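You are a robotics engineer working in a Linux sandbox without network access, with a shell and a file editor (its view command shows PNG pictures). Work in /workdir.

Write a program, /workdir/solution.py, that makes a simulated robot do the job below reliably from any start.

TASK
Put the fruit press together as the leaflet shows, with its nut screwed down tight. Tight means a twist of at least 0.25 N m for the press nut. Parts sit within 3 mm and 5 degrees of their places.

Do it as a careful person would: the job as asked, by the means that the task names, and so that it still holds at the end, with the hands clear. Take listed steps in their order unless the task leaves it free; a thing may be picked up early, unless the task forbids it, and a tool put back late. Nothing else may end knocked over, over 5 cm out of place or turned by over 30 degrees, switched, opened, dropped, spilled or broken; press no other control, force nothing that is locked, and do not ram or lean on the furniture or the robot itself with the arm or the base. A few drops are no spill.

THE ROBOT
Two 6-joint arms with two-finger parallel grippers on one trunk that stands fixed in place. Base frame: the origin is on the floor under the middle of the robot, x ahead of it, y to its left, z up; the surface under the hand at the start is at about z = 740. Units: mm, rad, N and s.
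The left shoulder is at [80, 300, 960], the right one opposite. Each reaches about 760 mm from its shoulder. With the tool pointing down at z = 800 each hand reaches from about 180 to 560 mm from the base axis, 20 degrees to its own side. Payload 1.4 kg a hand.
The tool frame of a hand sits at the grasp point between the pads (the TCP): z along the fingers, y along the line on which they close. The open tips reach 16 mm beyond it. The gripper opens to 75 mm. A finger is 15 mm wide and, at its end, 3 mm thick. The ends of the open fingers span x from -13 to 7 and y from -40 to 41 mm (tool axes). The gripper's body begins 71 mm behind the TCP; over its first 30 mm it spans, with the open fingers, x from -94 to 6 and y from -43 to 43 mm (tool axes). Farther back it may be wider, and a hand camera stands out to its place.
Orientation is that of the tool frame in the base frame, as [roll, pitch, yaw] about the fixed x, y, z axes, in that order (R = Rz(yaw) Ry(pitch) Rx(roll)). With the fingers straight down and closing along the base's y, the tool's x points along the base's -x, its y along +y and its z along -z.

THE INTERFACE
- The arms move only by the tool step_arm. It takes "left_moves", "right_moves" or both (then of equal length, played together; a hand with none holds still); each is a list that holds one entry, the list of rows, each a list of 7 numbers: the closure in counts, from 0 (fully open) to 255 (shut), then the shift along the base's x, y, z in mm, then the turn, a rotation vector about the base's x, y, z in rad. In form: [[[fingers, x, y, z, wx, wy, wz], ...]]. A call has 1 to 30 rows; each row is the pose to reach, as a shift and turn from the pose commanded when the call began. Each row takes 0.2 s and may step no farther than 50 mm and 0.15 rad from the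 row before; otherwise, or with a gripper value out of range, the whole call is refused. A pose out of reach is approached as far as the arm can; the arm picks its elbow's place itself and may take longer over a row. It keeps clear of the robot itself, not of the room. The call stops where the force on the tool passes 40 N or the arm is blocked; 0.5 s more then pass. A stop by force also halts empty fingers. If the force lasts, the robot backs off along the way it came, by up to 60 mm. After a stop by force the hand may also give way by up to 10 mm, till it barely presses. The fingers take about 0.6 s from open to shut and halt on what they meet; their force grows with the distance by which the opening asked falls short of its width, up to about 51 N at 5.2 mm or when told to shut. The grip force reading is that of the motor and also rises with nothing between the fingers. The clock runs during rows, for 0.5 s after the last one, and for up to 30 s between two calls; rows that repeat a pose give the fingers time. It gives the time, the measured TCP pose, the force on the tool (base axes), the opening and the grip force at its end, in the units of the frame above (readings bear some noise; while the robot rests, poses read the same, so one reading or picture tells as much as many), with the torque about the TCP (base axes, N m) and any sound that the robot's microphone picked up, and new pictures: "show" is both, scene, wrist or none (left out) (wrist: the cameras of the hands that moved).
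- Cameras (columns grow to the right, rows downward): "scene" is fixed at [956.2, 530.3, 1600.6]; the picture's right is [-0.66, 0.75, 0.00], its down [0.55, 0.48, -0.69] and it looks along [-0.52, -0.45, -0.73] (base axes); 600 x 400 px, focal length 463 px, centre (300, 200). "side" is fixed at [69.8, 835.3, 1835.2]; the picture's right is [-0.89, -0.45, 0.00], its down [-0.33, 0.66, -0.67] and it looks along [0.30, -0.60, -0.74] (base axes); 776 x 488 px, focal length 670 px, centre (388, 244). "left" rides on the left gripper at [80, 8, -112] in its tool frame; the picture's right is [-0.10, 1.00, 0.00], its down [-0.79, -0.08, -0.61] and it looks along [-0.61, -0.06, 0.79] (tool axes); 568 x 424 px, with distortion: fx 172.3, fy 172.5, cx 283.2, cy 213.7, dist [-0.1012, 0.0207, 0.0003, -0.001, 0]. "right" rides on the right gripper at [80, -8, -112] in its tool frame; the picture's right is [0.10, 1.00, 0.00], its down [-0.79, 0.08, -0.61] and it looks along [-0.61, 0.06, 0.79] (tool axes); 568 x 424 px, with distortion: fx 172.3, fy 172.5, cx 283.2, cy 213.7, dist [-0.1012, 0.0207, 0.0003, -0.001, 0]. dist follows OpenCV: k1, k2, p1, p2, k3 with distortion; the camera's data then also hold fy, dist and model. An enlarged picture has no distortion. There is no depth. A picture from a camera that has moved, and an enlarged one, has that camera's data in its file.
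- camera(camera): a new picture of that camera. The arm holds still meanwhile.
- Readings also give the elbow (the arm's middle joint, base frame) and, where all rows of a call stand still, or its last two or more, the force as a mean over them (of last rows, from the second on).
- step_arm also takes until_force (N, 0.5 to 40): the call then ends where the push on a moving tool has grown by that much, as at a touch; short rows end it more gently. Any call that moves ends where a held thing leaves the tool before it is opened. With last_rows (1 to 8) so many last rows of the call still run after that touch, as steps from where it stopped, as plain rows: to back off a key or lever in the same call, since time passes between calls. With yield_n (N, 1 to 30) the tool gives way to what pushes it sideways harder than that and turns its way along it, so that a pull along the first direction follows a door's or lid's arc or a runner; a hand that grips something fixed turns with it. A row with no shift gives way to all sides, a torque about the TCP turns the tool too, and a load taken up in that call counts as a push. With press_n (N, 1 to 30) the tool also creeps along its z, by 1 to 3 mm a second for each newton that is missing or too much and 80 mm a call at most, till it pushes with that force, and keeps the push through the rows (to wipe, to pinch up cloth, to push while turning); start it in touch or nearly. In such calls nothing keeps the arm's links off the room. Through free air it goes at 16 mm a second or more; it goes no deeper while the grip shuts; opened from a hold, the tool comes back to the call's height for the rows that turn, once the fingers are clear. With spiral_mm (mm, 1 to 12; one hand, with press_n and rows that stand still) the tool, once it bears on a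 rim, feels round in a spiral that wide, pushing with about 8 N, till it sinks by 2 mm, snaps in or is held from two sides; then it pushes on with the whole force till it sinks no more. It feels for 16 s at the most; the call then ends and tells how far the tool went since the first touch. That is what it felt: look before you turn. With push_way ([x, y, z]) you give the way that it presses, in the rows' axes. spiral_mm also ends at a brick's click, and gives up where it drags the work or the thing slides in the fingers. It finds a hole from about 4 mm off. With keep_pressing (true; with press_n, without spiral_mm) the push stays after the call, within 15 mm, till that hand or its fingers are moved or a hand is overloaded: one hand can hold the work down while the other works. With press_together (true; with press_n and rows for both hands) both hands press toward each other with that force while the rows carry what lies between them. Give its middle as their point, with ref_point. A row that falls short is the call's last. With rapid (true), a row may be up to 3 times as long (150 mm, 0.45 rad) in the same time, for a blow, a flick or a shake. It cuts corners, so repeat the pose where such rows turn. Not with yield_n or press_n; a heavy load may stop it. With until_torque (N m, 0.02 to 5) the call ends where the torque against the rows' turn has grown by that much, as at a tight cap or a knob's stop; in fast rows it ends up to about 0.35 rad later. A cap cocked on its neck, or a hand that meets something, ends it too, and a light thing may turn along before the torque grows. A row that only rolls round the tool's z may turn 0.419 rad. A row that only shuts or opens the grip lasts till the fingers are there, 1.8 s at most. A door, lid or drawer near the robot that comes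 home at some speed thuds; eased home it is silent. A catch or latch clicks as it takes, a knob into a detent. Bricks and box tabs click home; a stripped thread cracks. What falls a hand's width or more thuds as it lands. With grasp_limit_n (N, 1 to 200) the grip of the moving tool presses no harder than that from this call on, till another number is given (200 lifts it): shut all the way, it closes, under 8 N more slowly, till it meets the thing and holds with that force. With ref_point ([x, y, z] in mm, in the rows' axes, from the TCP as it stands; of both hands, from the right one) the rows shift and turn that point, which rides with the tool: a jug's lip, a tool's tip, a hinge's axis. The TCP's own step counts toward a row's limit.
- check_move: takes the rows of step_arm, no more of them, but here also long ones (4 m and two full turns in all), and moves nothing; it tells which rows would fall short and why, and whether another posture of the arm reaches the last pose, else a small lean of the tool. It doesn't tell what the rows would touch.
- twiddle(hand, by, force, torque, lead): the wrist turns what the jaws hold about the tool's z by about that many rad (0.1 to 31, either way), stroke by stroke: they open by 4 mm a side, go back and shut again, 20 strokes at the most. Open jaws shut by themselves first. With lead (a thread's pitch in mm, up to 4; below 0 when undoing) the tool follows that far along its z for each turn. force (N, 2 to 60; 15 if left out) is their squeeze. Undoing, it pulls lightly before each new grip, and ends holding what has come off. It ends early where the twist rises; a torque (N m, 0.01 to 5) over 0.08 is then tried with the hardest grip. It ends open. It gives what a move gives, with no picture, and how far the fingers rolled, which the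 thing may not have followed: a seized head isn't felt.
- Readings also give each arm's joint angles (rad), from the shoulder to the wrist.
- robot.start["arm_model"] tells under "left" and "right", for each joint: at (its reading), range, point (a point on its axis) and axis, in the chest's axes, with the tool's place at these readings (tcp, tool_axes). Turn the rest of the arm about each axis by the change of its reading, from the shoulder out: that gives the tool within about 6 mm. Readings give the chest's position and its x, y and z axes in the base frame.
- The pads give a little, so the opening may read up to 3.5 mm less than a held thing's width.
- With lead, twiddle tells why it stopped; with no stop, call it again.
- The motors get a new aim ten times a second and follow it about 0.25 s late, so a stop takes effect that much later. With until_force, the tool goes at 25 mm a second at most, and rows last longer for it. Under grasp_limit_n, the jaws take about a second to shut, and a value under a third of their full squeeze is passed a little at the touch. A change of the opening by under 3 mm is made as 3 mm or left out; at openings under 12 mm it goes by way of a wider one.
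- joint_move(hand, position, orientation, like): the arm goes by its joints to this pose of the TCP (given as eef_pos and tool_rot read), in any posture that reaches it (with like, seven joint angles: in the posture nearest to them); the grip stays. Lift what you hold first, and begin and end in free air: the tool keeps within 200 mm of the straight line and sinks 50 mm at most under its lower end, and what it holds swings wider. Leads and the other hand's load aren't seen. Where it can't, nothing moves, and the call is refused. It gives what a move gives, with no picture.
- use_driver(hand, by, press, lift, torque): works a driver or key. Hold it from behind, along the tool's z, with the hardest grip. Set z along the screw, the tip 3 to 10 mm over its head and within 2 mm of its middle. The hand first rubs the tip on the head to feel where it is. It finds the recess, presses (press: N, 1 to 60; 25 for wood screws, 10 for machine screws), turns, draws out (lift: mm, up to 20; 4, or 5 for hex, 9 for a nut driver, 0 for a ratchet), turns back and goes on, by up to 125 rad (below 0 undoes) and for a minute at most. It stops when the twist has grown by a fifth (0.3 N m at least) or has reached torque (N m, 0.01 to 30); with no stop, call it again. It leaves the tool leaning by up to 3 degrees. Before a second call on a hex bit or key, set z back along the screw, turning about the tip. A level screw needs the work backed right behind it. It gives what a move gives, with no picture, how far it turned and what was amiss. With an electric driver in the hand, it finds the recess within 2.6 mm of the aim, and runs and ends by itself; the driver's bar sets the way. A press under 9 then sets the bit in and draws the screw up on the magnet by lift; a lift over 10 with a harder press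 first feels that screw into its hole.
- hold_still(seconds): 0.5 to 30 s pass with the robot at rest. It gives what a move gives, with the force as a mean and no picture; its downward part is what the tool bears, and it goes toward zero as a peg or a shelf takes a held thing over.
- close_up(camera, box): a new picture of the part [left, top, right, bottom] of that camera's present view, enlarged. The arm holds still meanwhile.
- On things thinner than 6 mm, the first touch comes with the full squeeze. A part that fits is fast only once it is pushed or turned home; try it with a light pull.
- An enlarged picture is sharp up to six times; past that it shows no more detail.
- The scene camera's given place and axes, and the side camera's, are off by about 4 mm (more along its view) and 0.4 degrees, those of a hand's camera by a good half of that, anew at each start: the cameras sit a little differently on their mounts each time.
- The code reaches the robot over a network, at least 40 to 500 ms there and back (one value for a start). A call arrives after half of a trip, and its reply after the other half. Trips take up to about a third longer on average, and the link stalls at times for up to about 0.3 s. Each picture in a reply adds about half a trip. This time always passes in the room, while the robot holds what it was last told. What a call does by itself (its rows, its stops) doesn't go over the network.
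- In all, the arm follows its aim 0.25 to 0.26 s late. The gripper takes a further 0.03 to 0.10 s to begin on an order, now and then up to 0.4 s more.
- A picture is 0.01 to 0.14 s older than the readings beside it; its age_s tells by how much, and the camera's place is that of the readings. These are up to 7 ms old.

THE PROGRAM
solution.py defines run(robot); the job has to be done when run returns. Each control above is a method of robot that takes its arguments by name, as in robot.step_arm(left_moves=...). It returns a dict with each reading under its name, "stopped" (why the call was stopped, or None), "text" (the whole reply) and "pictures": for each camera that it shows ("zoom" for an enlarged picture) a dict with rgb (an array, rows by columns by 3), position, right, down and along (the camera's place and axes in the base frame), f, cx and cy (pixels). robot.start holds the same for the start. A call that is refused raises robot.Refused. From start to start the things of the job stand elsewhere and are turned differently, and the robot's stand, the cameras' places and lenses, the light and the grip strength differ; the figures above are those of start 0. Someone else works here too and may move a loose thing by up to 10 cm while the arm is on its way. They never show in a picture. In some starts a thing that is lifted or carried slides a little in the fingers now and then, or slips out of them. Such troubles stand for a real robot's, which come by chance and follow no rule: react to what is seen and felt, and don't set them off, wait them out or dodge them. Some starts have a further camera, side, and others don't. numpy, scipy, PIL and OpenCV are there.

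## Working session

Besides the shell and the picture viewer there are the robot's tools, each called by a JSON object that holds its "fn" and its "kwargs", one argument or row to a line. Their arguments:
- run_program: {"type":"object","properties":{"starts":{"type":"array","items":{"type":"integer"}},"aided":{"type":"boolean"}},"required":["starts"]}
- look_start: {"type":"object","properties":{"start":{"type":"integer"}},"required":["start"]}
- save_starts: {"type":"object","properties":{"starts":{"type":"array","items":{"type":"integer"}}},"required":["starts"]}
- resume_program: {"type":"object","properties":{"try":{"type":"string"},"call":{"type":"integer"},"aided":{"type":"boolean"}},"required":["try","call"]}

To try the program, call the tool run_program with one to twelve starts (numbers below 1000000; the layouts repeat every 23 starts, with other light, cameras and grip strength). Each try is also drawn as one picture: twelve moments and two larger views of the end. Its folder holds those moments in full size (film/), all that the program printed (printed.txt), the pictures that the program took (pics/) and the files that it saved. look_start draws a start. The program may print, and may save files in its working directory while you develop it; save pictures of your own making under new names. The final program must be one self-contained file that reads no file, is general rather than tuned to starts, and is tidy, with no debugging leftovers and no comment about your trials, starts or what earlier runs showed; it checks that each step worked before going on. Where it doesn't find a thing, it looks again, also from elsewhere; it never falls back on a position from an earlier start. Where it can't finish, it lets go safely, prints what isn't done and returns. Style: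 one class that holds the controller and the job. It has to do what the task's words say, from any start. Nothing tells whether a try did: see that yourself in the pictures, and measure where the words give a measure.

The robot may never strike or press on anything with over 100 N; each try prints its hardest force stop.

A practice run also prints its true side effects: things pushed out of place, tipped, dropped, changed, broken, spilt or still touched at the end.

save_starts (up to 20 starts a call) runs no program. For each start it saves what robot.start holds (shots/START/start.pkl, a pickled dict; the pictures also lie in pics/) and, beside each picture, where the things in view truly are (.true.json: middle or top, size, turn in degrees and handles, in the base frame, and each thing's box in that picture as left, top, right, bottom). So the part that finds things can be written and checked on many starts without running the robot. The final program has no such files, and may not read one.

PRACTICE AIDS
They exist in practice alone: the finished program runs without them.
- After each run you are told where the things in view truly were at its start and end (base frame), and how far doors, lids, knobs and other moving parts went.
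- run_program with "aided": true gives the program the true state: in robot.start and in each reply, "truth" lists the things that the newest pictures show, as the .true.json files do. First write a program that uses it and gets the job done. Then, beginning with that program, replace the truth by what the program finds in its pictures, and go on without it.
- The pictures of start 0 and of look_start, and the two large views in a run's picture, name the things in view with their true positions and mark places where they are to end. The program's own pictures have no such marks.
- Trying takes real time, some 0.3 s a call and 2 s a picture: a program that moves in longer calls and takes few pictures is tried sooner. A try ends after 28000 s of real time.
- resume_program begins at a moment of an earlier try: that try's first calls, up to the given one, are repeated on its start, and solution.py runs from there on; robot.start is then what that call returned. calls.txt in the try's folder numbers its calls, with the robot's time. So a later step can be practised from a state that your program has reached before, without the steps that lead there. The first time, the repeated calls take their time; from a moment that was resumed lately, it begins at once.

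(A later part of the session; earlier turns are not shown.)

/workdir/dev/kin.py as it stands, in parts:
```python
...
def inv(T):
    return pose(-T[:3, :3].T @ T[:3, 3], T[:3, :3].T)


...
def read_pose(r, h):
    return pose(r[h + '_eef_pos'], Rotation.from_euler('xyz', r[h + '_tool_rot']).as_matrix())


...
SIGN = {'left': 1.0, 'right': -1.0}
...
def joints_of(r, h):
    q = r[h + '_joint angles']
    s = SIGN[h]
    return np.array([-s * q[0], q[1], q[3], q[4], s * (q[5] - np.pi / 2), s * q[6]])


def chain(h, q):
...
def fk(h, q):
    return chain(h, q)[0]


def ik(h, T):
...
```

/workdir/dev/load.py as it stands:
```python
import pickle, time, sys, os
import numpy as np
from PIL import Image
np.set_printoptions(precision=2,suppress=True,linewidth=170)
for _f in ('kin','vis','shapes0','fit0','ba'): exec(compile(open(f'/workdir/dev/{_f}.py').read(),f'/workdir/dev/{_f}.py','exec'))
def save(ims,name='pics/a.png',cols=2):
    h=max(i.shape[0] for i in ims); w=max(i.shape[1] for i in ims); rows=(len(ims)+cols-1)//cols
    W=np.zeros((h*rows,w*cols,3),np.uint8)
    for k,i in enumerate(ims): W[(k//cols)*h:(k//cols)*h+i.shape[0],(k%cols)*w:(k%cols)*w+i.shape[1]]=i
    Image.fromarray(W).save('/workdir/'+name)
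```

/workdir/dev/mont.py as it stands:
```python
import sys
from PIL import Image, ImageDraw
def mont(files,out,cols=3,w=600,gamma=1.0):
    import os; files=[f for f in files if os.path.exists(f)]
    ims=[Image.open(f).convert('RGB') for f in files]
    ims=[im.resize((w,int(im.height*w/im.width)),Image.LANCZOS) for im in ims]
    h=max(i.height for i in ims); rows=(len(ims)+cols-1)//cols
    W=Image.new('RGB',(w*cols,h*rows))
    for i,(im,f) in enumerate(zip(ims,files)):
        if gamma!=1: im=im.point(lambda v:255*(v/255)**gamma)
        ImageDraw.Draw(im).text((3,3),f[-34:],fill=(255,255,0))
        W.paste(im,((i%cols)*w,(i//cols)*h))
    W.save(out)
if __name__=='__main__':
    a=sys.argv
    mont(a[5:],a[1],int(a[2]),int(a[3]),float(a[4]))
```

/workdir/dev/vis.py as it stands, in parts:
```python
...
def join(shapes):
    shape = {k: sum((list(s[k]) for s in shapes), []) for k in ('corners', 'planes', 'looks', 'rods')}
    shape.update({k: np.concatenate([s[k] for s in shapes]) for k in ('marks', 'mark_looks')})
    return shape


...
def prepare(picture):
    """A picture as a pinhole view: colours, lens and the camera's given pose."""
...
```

View /workdir/pics/c2_a.png

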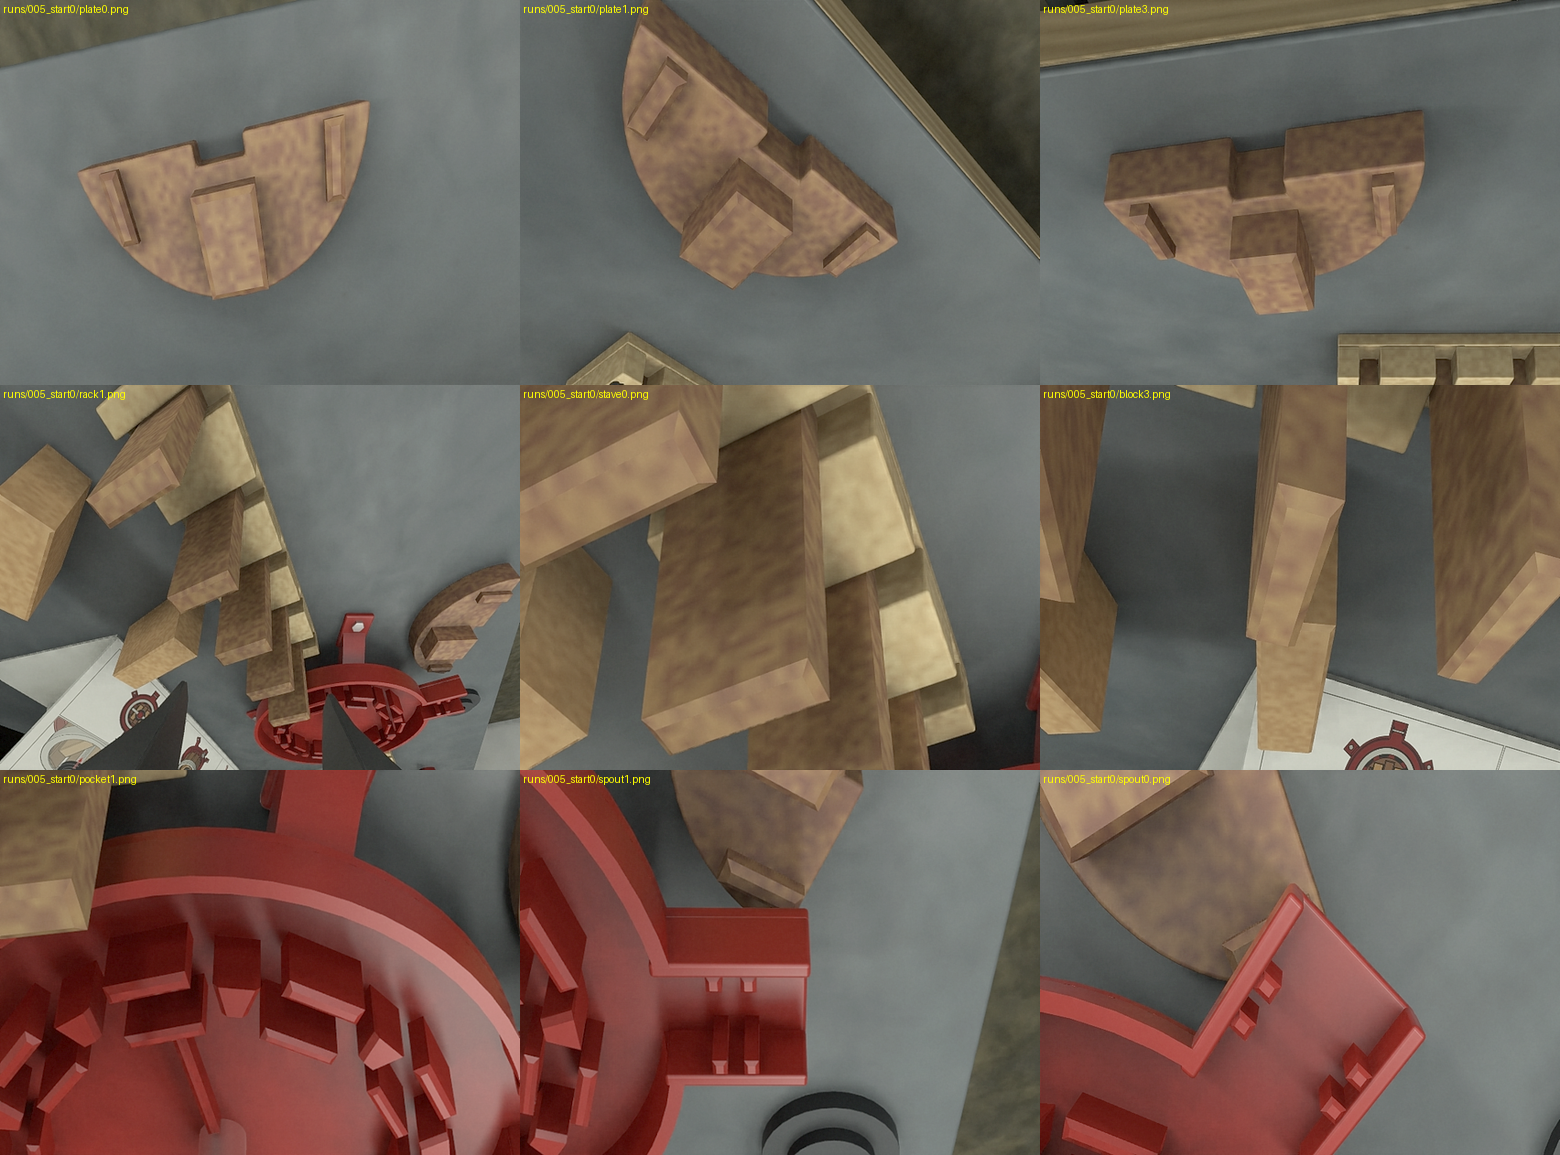

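View /workdir/pics/c2_b.png

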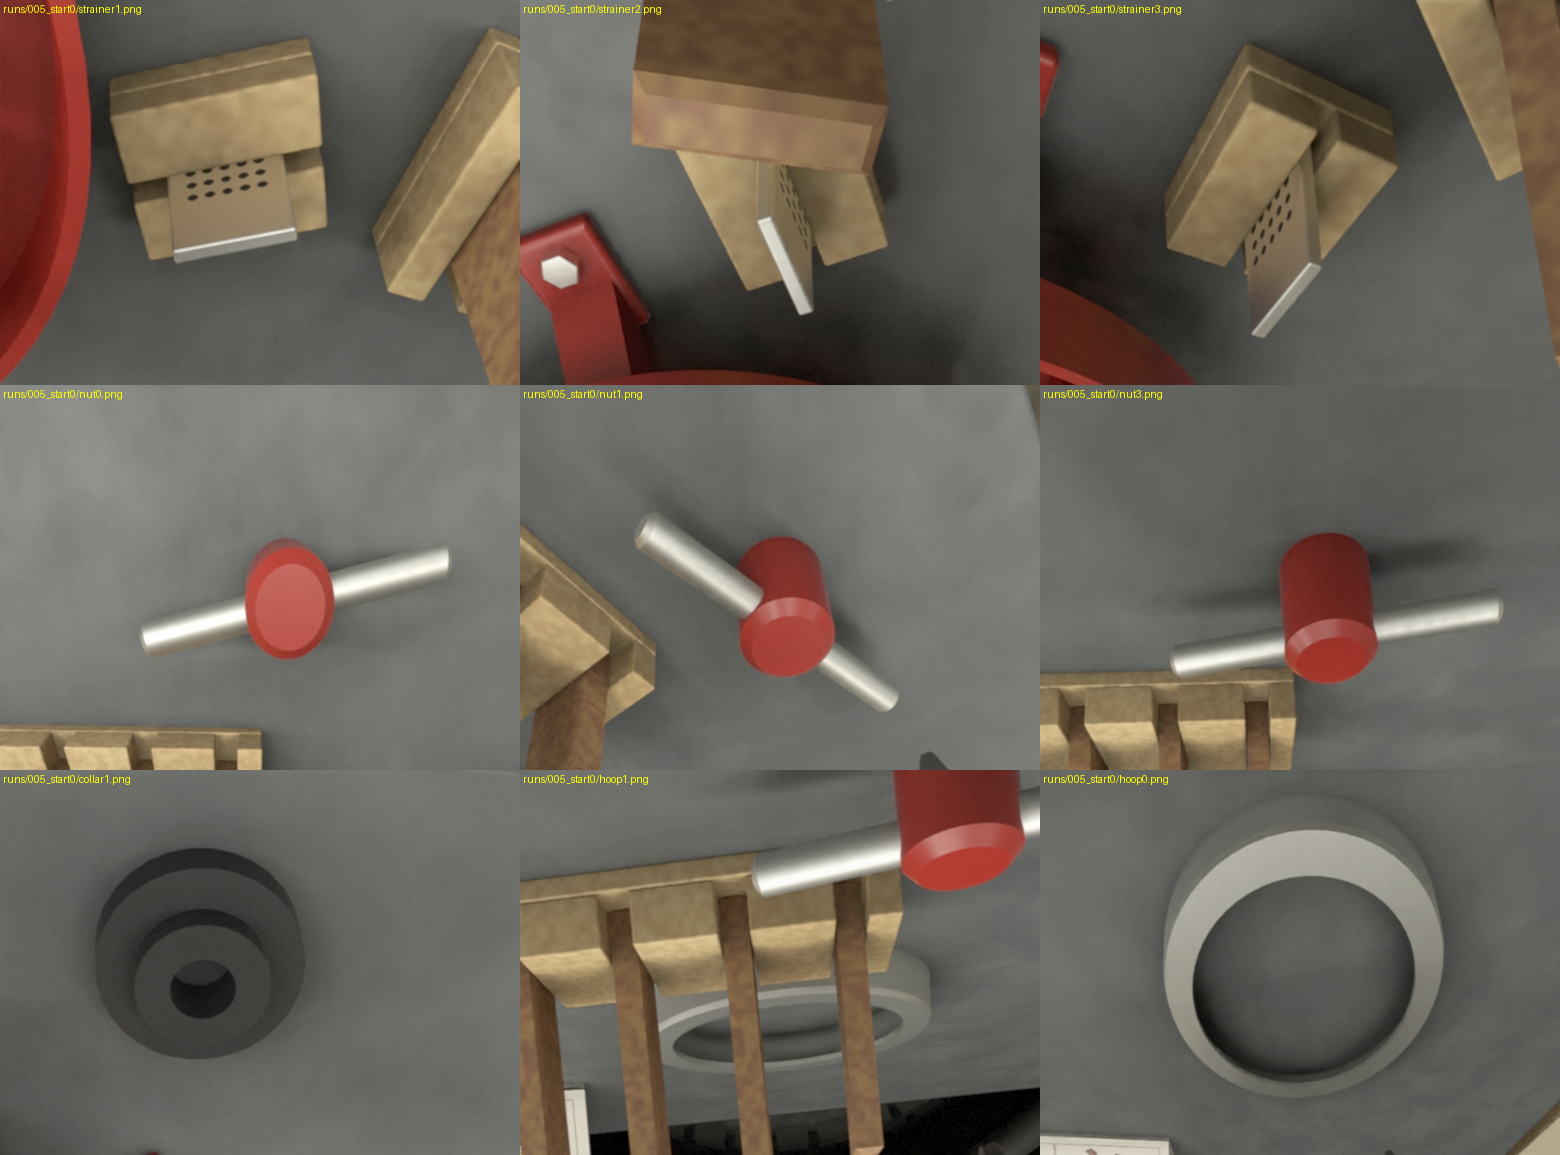

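```bash
cd /workdir && sed -n 1,70p runs/005_start0/log.txt | cut -c1-130; cat > dev/t7.py <<'E'
exec(open('/workdir/dev/load.py').read())
import json,glob
from collections import Counter
print(Counter((t['name'],tuple(t['size'])) for f in glob.glob('shots/*/pics/*.true.json') for t in json.load(open(f))['things']))
for s in (0,3,12):
  for h in SIGN:
    X=[];Y=[];Q=[]
    for run in ('004','005'):
        for r in pickle.load(open(f'runs/{run}_start{s}/rec.pkl','rb')):
            if r['hand']!=h: continue
            T=read_pose(r['r'],h); q=ik(h,T)[0]; qc=ik(h,r['cmd'][h])[0]; _,P,A=chain(h,q)
            F=np.array(r['r'][h+'_ft_force']); M=np.array(r['r'][h+'_moment'])
            tau=np.array([A[j]@(np.cross((T[:3,3]-P[j])/1000,F)+M) for j in range(6)])
            X.append(qc-q); Y.append(tau); Q.append(q)
    X=np.array(X);Y=np.array(Y)
    out=[]
    for j in range(6):
        k=np.polyfit(X[:,j],Y[:,j],1); out.append('k=%.1f b=%.2f res=%.3f sd=%.2f'%(k[0],k[1],np.std(Y[:,j]-np.polyval(k,X[:,j])),Y[:,j].std()))
    print(s,h,len(X),' | '.join(out))
E
python dev/t7.py
```

```text
[526.70016969  86.80865425 765.        ] [418.76600082 348.18606907 758.        ]
skip pocket 0
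skip block 0
skip block 1
skip block 2
skip rack 0
0.00 [-0.36  0.56 -0.22 -0.27 -0.14 -0.45] [1.7, 1.0, 0.2]
0.15 [-0.23  0.72  0.02  0.18  0.02 -0.23] [0.3, 0.7, 0.1]
0.30 [-0.03  0.72  0.07  0.31  0.2   0.03] [-2.2, -1.0, -0.9]
0.45 [ 0.09  0.67  0.02  0.25  0.12 -0.04] [-0.4, 0.3, -0.7]
0.60 [ 0.09  0.64 -0.03  0.27  0.41  0.32] [-0.9, -0.9, -0.7]
0.75 [ 0.43  0.59 -0.09  0.16  0.47  0.48] [-0.8, -0.2, 0.2]
0.90 [0.72 0.64 0.57 0.83 0.48 0.54] [0.1, -0.5, 0.6]
1.05 [0.61 0.69 0.79 1.07 1.16 0.86] [-2.4, -1.0, -0.6]
1.20 [0.84 0.69 0.77 1.02 1.01 0.78] [-1.5, -0.7, 0.3]
1.35 [1.14 0.68 0.81 1.08 1.11 1.08] [-0.4, -0.4, 1.2]
1.50 [1.23 0.97 1.17 1.48 1.25 1.16] [0.2, 0.0, 0.2]
1.50 [1.24 0.99 1.17 1.45 1.2  1.05] [-1.4, -0.3, 0.6]
1.35 [1.09 1.01 1.21 1.48 1.29 1.24] [-0.4, -1.0, 0.9]
1.20 [1.1  1.02 1.24 1.5  1.24 1.13] [-0.4, -0.2, -0.4]
1.05 [0.9  1.01 1.21 1.48 1.29 1.24] [0.5, 0.0, -0.7]
0.90 [0.82 1.02 1.01 0.8  1.27 0.98] [1.8, 0.2, 0.7]
0.75 [0.89 1.01 0.94 0.7  0.73 0.94] [1.9, 1.1, 1.0]
0.60 [0.82 1.   0.93 0.7  0.75 0.98] [0.6, 0.3, 0.5]
0.45 [0.68 0.99 0.46 0.24 0.73 0.95] [1.8, 0.5, -0.6]
0.30 [0.51 0.97 0.45 0.25 0.74 0.54] [0.8, 1.0, 0.6]
0.15 [0.38 0.9  0.35 0.24 0.18 0.25] [1.8, 0.9, 0.8]
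0.00 [0.27 0.89 0.4  0.29 0.16 0.21] [1.6, 0.2, -0.2]
-0.15 [ 0.2   0.34 -0.22 -0.36 -0.17 -0.16] [2.7, 0.8, 0.7]
-0.30 [ 0.11  0.21 -0.4  -0.29 -0.21 -0.2 ] [0.8, 0.4, 0.0]
-0.45 [-0.27  0.21 -0.36 -0.24 -0.17 -0.15] [2.5, 0.6, 0.0]
-0.60 [-0.46  0.   -0.65 -0.74 -0.13 -0.09] [0.8, 1.2, 0.4]
-0.75 [-0.55 -0.03 -0.63 -0.64 -0.65 -0.49] [2.2, 0.6, -0.4]
-0.90 [-0.67 -0.03 -0.61 -0.62 -0.61 -0.42] [1.4, 1.5, 0.3]
-1.05 [-0.69 -0.52 -1.16 -1.14 -0.99 -0.85] [2.5, 1.6, 0.5]
-1.20 [-1.06 -0.38 -0.97 -0.98 -1.01 -0.85] [2.5, 0.8, 0.2]
-1.35 [-1.37 -0.79 -1.41 -1.24 -1.   -0.9 ] [-1.9, 0.2, -1.1]
-1.50 [-1.5  -0.9  -1.45 -1.36 -1.13 -0.9 ] [3.9, 0.6, 1.6]
-1.50 [-1.63 -0.85 -1.38 -1.47 -1.3  -1.05] [2.1, 1.6, 0.6]
-1.20 [-1.39 -0.8  -1.25 -1.38 -1.2  -1.07] [2.1, 0.5, -0.3]
-0.90 [-1.22 -0.93 -1.52 -1.23 -1.15 -0.99] [0.2, 0.5, 0.0]
-0.60 [-0.98 -0.76 -0.59 -0.39 -0.66 -0.81] [-0.1, -1.0, -0.6]
-0.30 [-0.74 -0.69 -0.49 -0.34 -0.51 -0.43] [-0.6, -0.3, 0.5]
0.00 [-0.36 -0.49 -0.24  0.17 -0.18 -0.29] [-2.2, -1.3, -1.3]
0.30 [-0.12 -0.08  0.4   0.45  0.21 -0.01] [2.7, 1.9, 2.0]
0.60 [0.45 0.01 0.4  0.48 0.19 0.21] [-0.6, -1.0, -0.4]
0.90 [0.61 0.19 0.39 0.46 0.54 0.39] [-0.7, -1.3, 0.1]
1.20 [0.84 0.55 0.6  0.68 0.94 1.06] [-3.3, -0.8, -1.0]
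1.50 [1.1  0.7  0.65 0.72 1.32 1.28] [-3.1, -1.5, -0.8]
skip strainer 0
0 75.0 0.0
120 40.0 0.1
200 16.0 0.0
255 0.0 39.6
0 75.0 0.0
120 40.0 0.1
200 16.0 0.1
255 0.0 39.2
real 360.1857340335846
Counter({('oak stave', (10.0, 33.0, 100.0)): 800, ('half plate', (112.0, 53.0, 42.0)): 160, ('press block', (24.0, 80.0, 66.0)): 160, ('steel hoop', (159.0, 159.0, 23.0)): 80, ('thrust collar', (56.0, 53.0, 16.0)): 80})
0 left 36 k=-25.2 b=0.05 res=0.207 sd=0.23 | k=-2.7 b=-0.06 res=0.368 sd=0.37 | k=-30.0 b=-0.03 res=0.566 sd=0.63 | k=1.6 b=-0.05 res=0.535 sd=0.54 | k=3.3 b=0.02 res=0.081 sd=0.08 | k=-4.3 b=-0.01 res=0.055 sd=0.06
0 right 39 k=-7.8 b=0.02 res=0.208 sd=0.21 | k=11.8 b=-0.18 res=0.411 sd=0.43 | k=-39.3 b=-0.08 res=0.625 sd=0.76 | k=37.8 b=0.02 res=0.520 sd=0.60 | k=-0.6 b=0.00 res=0.075 sd=0.07 | k=-3.7 b=-0.02 res=0.059 sd=0.06
3 left 37 k=-6.2 b=0.04 res=0.286 sd=0.29 | k=7.9 b=0.03 res=0.421 sd=0.43 | k=-59.4 b=0.19 res=0.552 sd=0.75 | k=33.3 b=0.15 res=0.547 sd=0.61 | k=5.1 b=0.01 res=0.088 sd=0.09 | k=-8.3 b=-0.00 res=0.049 sd=0.07
3 right 42 k=-27.5 b=0.05 res=0.266 sd=0.29 | k=4.7 b=-0.10 res=0.466 sd=0.47 | k=-39.8 b=-0.02 res=0.669 sd=0.77 | k=25.6 b=0.04 res=0.567 sd=0.60 | k=-0.9 b=0.02 res=0.113 sd=0.11 | k=-3.1 b=0.00 res=0.051 sd=0.05
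12 left 37 k=-7.0 b=-0.00 res=0.321 sd=0.32 | k=12.8 b=-0.10 res=0.428 sd=0.46 | k=-58.4 b=-0.06 res=0.571 sd=0.78 | k=42.7 b=0.03 res=0.548 sd=0.62 | k=3.3 b=-0.00 res=0.093 sd=0.10 | k=-5.9 b=0.01 res=0.063 sd=0.07
12 right 39 k=-33.7 b=0.06 res=0.238 sd=0.26 | k=-10.3 b=-0.12 res=0.426 sd=0.44 | k=-18.1 b=-0.26 res=0.616 sd=0.65 | k=11.6 b=-0.13 res=0.497 sd=0.51 | k=2.5 b=0.02 res=0.087 sd=0.09 | k=-2.8 b=0.00 res=0.060 sd=0.06
```

```bash
cd /workdir && python - <<'E'
exec(open('/workdir/dev/load.py').read())
for s in range(20):
    st=pickle.load(open(f'shots/{s}/start.pkl','rb'))
    e=[]
    for h in SIGN:
        T=fk(h,joints_of(st,h)); e.append((T[:3,3]-st[h+'_eef_pos']).round(1))
    p=st['pictures']['scene']; l=st['pictures']['left']
    M=inv(read_pose(st,'left'))@prepare(l)['given']
    print(s,st['chest position'],np.round(st['chest axes'][0],3),*e,np.round(p['position']),p['rgb'].shape[:2],round(p['f']),l['rgb'].shape[:2],round(l['f']),M[:3,3].round(1),M[:3,2].round(2),list(st['pictures']))
E
python dev/t5.py | tail -16 | cut -c1-260
```

```text
0 [-0.2, -0.0, 960.0] [1. 0. 0.] [ 0.3 -0.1  0.3] [ 0.2 -0.3  0. ] [ 956.  530. 1601.] (400, 600) 463 (424, 568) 172 [  79.7    8.2 -112.9] [-0.61 -0.06  0.79] ['scene', 'right', 'left', 'side']
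1 [0.0, -0.0, 960.1] [1. 0. 0.] [0.5 0.1 0.2] [-0.1  0.1  0. ] [ 322. -661. 1637.] (400, 600) 435 (424, 568) 172 [  79.3    7.6 -112.7] [-0.61 -0.06  0.79] ['scene', 'right', 'left', 'side']
2 [-0.0, -0.0, 959.9] [1. 0. 0.] [ 0.2  0.2 -0.2] [-0.2 -0.1  0.5] [ 213. -862. 1804.] (400, 600) 550 (424, 568) 172 [  79.6    8.2 -113. ] [-0.61 -0.06  0.79] ['scene', 'right', 'left', 'side']
3 [-0.0, -0.0, 960.1] [1. 0. 0.] [ 0.  -0.1 -0.3] [ 0.3 -0.2  0. ] [1140.  104. 1679.] (400, 600) 455 (424, 568) 172 [  79.     7.7 -112.9] [-0.61 -0.06  0.79] ['scene', 'right', 'left', 'side']
4 [-0.1, -0.2, 960.0] [1. 0. 0.] [ 0.2  0.3 -0. ] [-0.3 -0.1 -0.1] [  79. -750. 1946.] (400, 600) 550 (424, 568) 172 [  79.2    7.7 -112.8] [-0.61 -0.06  0.79] ['scene', 'right', 'left', 'side']
5 [-0.1, 0.2, 960.1] [1. 0. 0.] [ 0.2  0.3 -0.2] [-0.1 -0.2  0.2] [ 350. -534. 1622.] (400, 600) 550 (424, 568) 172 [  79.8    7.6 -113. ] [-0.61 -0.06  0.79] ['scene', 'right', 'left', 'side']
6 [0.1, 0.0, 960.0] [1. 0. 0.] [-0.3  0.1  0. ] [-0.2 -0.3 -0.2] [ 175. -608. 1600.] (400, 600) 436 (424, 568) 172 [  79.     8.1 -112.6] [-0.61 -0.06  0.79] ['scene', 'right', 'left', 'side']
7 [0.0, -0.1, 960.0] [1. 0. 0.] [-0.1 -0.2 -0.1] [-0.2  0.3  0.2] [ 236.  978. 1723.] (400, 600) 550 (424, 568) 172 [  79.3    8.1 -112.8] [-0.61 -0.06  0.79] ['scene', 'right', 'left', 'side']
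8 [-0.0, 0.2, 959.9] [1. 0. 0.] [-0.4  0.4 -0.1] [ 0.4 -0.   0.3] [ 235. -601. 1719.] (400, 600) 411 (424, 568) 172 [  79.4    8.3 -112.7] [-0.61 -0.06  0.79] ['scene', 'right', 'left', 'side']
9 [0.1, -0.1, 959.9] [1. 0. 0.] [0.4 0.4 0. ] [ 0.  -0.3  0.3] [ 933. -654. 1590.] (400, 600) 484 (424, 568) 172 [  79.6    8.5 -112.7] [-0.61 -0.06  0.79] ['scene', 'right', 'left', 'side']
10 [-0.1, 0.1, 960.0] [1. 0. 0.] [-0.  -0.   0.1] [ 0.1  0.3 -0. ] [ 209. -572. 1743.] (400, 600) 478 (424, 568) 172 [  79.8    7.9 -112.3] [-0.61 -0.06  0.79] ['scene', 'right', 'left', 'side']
11 [-0.1, -0.2, 960.0] [1. 0. 0.] [ 0.3 -0.4 -0.1] [0.4 0.  0.1] [ 349. -414. 1752.] (400, 600) 550 (424, 568) 172 [  79.8    7.8 -112.5] [-0.61 -0.06  0.79] ['scene', 'right', 'left', 'side']
12 [-0.1, 0.0, 959.9] [1. 0. 0.] [-0.4 -0.2  0. ] [-0.  -0.3  0.2] [1102.   68. 1715.] (400, 600) 472 (424, 568) 172 [  79.5    8.3 -112.5] [-0.61 -0.06  0.79] ['scene', 'right', 'left', 'side']
13 [-0.0, 0.1, 960.1] [1. 0. 0.] [-0.   0.2  0.2] [ 0.   0.1 -0.1] [1025.  579. 1512.] (400, 600) 437 (424, 568) 172 [  79.2    8.2 -112.7] [-0.61 -0.06  0.79] ['scene', 'right', 'left', 'side']
14 [-0.1, 0.0, 960.2] [1. 0. 0.] [-0.2 -0.5  0.3] [-0.4  0.2 -0.2] [1139.  496. 1563.] (400, 600) 442 (424, 568) 172 [  79.7    8.  -112.9] [-0.61 -0.06  0.79] ['scene', 'right', 'left', 'side']
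15 [0.0, -0.0, 959.9] [1. 0. 0.] [ 0.2  0.  -0.1] [ 0.1 -0.5  0.1] [ 226. -558. 1758.] (400, 600) 364 (424, 568) 172 [  80.1    7.5 -112.8] [-0.61 -0.06  0.79] ['scene', 'right', 'left', 'side']
16 [-0.1, -0.1, 959.9] [1. 0. 0.] [ 0.1  0.1 -0. ] [-0.2 -0.2 -0.2] [1080.  132. 1753.] (400, 600) 441 (424, 568) 172 [  80.2    8.  -112.6] [-0.61 -0.06  0.79] ['scene', 'right', 'left', 'side']
17 [-0.1, 0.2, 960.0] [1. 0. 0.] [-0.2 -0.1 -0.4] [ 0.1  0.1 -0.1] [ 154. -558. 1754.] (400, 600) 490 (424, 568) 172 [  79.5    7.8 -112.8] [-0.61 -0.06  0.79] ['scene', 'right', 'left', 'side']
18 [-0.0, -0.1, 960.0] [1. 0. 0.] [ 0.4 -0.3  0.3] [-0.2 -0.  -0.3] [1124. -119. 1697.] (400, 600) 494 (424, 568) 172 [  79.7    7.4 -112.7] [-0.61 -0.06  0.79] ['scene', 'right', 'left', 'side']
19 [-0.1, -0.0, 960.0] [1. 0. 0.] [-0.5 -0.2 -0. ] [ 0.5  0.3 -0.5] [ 872.  757. 1464.] (400, 600) 441 (424, 568) 172 [  79.7    7.5 -112.6] [-0.61 -0.06  0.79] ['scene', 'right', 'left', 'side']
   12 left rms [0.38 0.44 0.44 0.09 0.05 0.09] dq [ 0.2  1.  -0.4  2.8  0.4  1.7] mnt [-1.2  0.3 -5.2] [-0.1 -0.1 -0. ]
+grav+back
   0 right rms [0.38 0.4  0.39 0.07 0.05 0.08] dq [-0.5  0.1 -0.4  2.1  0.9 -1.3] mnt [ 2.5 -0.4  1.3] [0.2 0.2 0.1] g [ 0.01  0.11  0.21  0.66 -0.  ] bl [-0.22  0.02  0.03 -0.   -0.1  -0.05] B [ 5.8 -3.  -0.1]
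   0 left rms [0.28 0.29 0.35 0.04 0.06 0.05] dq [ 0.2  0.   0.3  2.9 -0.2 -0.8] mnt [-1.9  1.8  2.7] [-0.   0.   0.1] g [ 0.05 -0.05  0.27  1.09  0.  ] bl [-0.21 -0.05 -0.02 -0.02 -0.05 -0.04] B [10.2 -1.7  0. ]
   3 right rms [0.28 0.51 0.29 0.05 0.04 0.08] dq [ 0.4 -0.3  0.5  2.2 -2.4 -3.2] mnt [-0.5 -0.1  6.3] [0.1 0.  0. ] g [ 0.04 -0.05  0.26  0.99 -0.  ] bl [-0.19 -0.03  0.01 -0.02 -0.09 -0.04] B [10.3  3.7 -0.1]
   3 left rms [0.29 0.28 0.22 0.05 0.08 0.03] dq [ 0.  -0.3 -0.1  0.5  0.5  5.9] mnt [-0.6  2.2 -6.6] [ 0.  0. -0.] g [0.04 0.1  0.19 1.12 0.  ] bl [-0.2  -0.04 -0.01 -0.   -0.01 -0.02] B [4.2 5.3 0.1]
   12 right rms [0.23 0.47 0.22 0.08 0.07 0.04] dq [ 0.6 -0.9  0.1 -2.2 -2.2 -1.9] mnt [ 1.3 -0.3 -2.3] [-0.1 -0.4 -0.2] g [ 0.07 -0.03  0.27  0.67  0.  ] bl [-0.17 -0.03 -0.01 -0.03 -0.08 -0.03] B [-9.4  1.4  0.2]
   12 left rms [0.34 0.36 0.29 0.04 0.04 0.06] dq [ 0.1 -0.   0.3  2.9  0.3  1.8] mnt [-0.9 -0.4 -4.6] [-0.2 -0.1 -0. ] g [ 0.05 -0.03 -0.01  0.88  0.  ] bl [-0.2  -0.06 -0.02 -0.03 -0.05 -0.04] B [10.5  1.5 -0.1]
all
   0 right rms [0.35 0.41 0.33 0.06 0.05 0.06] dq [-0.7  0.2 -0.1  2.3  0.9 -1.3] mnt [ 2.5 -0.9  1.5] [0.2 0.2 0.1]
   0 left rms [0.27 0.29 0.36 0.05 0.05 0.04] dq [ 0.2  1.  -0.4  3.4 -0.2 -0.8] mnt [-1.9  1.2  2.9] [-0.   0.   0.1]
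   3 right rms [0.22 0.47 0.19 0.06 0.04 0.07] dq [ 0.6  1.4 -1.1  2.5 -2.4 -3.3] mnt [-0.6 -0.4  6.8] [ 0. -0.  0.]
   3 left rms [0.23 0.28 0.16 0.05 0.06 0.02] dq [ 0.1 -0.3  0.2  1.2  0.5  5.9] mnt [-0.4  1.5 -6.3] [-0.  0. -0.]
   12 right rms [0.22 0.44 0.19 0.07 0.05 0.05] dq [ 0.7  0.7 -1.2 -1.8 -2.2 -1.9] mnt [ 1.4 -0.5 -2.1] [-0.  -0.3 -0.2]
   12 left rms [0.34 0.35 0.27 0.04 0.04 0.06] dq [ 0.1  0.3 -0.1  2.9  0.2  1.8] mnt [-0.9 -0.8 -4.5] [-0.2 -0.1 -0. ]
[ 0.   10.91  5.96  0.75 -0.14  0.  ]
```

```bash
cd /workdir && python dev/mont.py pics/c2_c.png 3 520 0.55 runs/005_start0/{right_fing0,right_fing120,right_fing200}.png runs/005_start3/{left_fing0,left_fing120,plate1}.png runs/005_start12/{block3,stave0,plate2}.png; ls /tmp/*.pkl; ls runs/005_start3 runs/005_start12 | tr '\n' ' '
```

```text
/tmp/b.pkl
/tmp/b2.pkl
/tmp/kin.pkl
runs/005_start12: block3.png calls.txt collar0.png collar1.png collar2.png collar3.png film film.png hoop0.png hoop1.png hoop2.png left_fing0.png left_fing120.png left_fing200.png left_fing255.png left_scene_hand0.png left_scene_hand255.png left_side_hand0.png left_side_hand255.png log.txt nut0.png nut1.png nut2.png nut3.png pics plate0.png plate1.png plate2.png plate3.png pocket1.png pocket2.png pocket3.png printed.txt rack1.png rack2.png rack3.png rec.pkl right_fing0.png right_fing120.png right_fing200.png right_fing255.png right_scene_hand0.png right_scene_hand255.png right_side_hand0.png right_side_hand255.png scene_nut.png scene_strainer.png side_nut.png side_strainer.png solution.py spout0.png spout1.png spout2.png spout3.png stave0.png stave1.png strainer0.png strainer1.png strainer2.png strainer3.png  runs/005_start3: block1.png block2.png block3.png calls.txt collar0.png collar1.png collar2.png collar3.png film film.png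 hoop0.png hoop1.png hoop2.png left_fing0.png left_fing120.png left_fing200.png left_fing255.png left_scene_hand0.png left_scene_hand255.png left_side_hand0.png left_side_hand255.png log.txt nut0.png nut1.png nut2.png nut3.png pics plate0.png plate1.png plate2.png plate3.png pocket1.png pocket2.png pocket3.png printed.txt rack0.png rack1.png rack2.png rack3.png rec.pkl right_fing0.png right_fing120.png right_fing200.png right_fing255.png right_scene_hand0.png right_scene_hand255.png right_side_hand0.png right_side_hand255.png scene_nut.png scene_strainer.png side_nut.png side_strainer.png solution.py spout0.png spout1.png spout2.png spout3.png stave0.png stave1.png strainer0.png strainer1.png strainer2.png strainer3.png 
```

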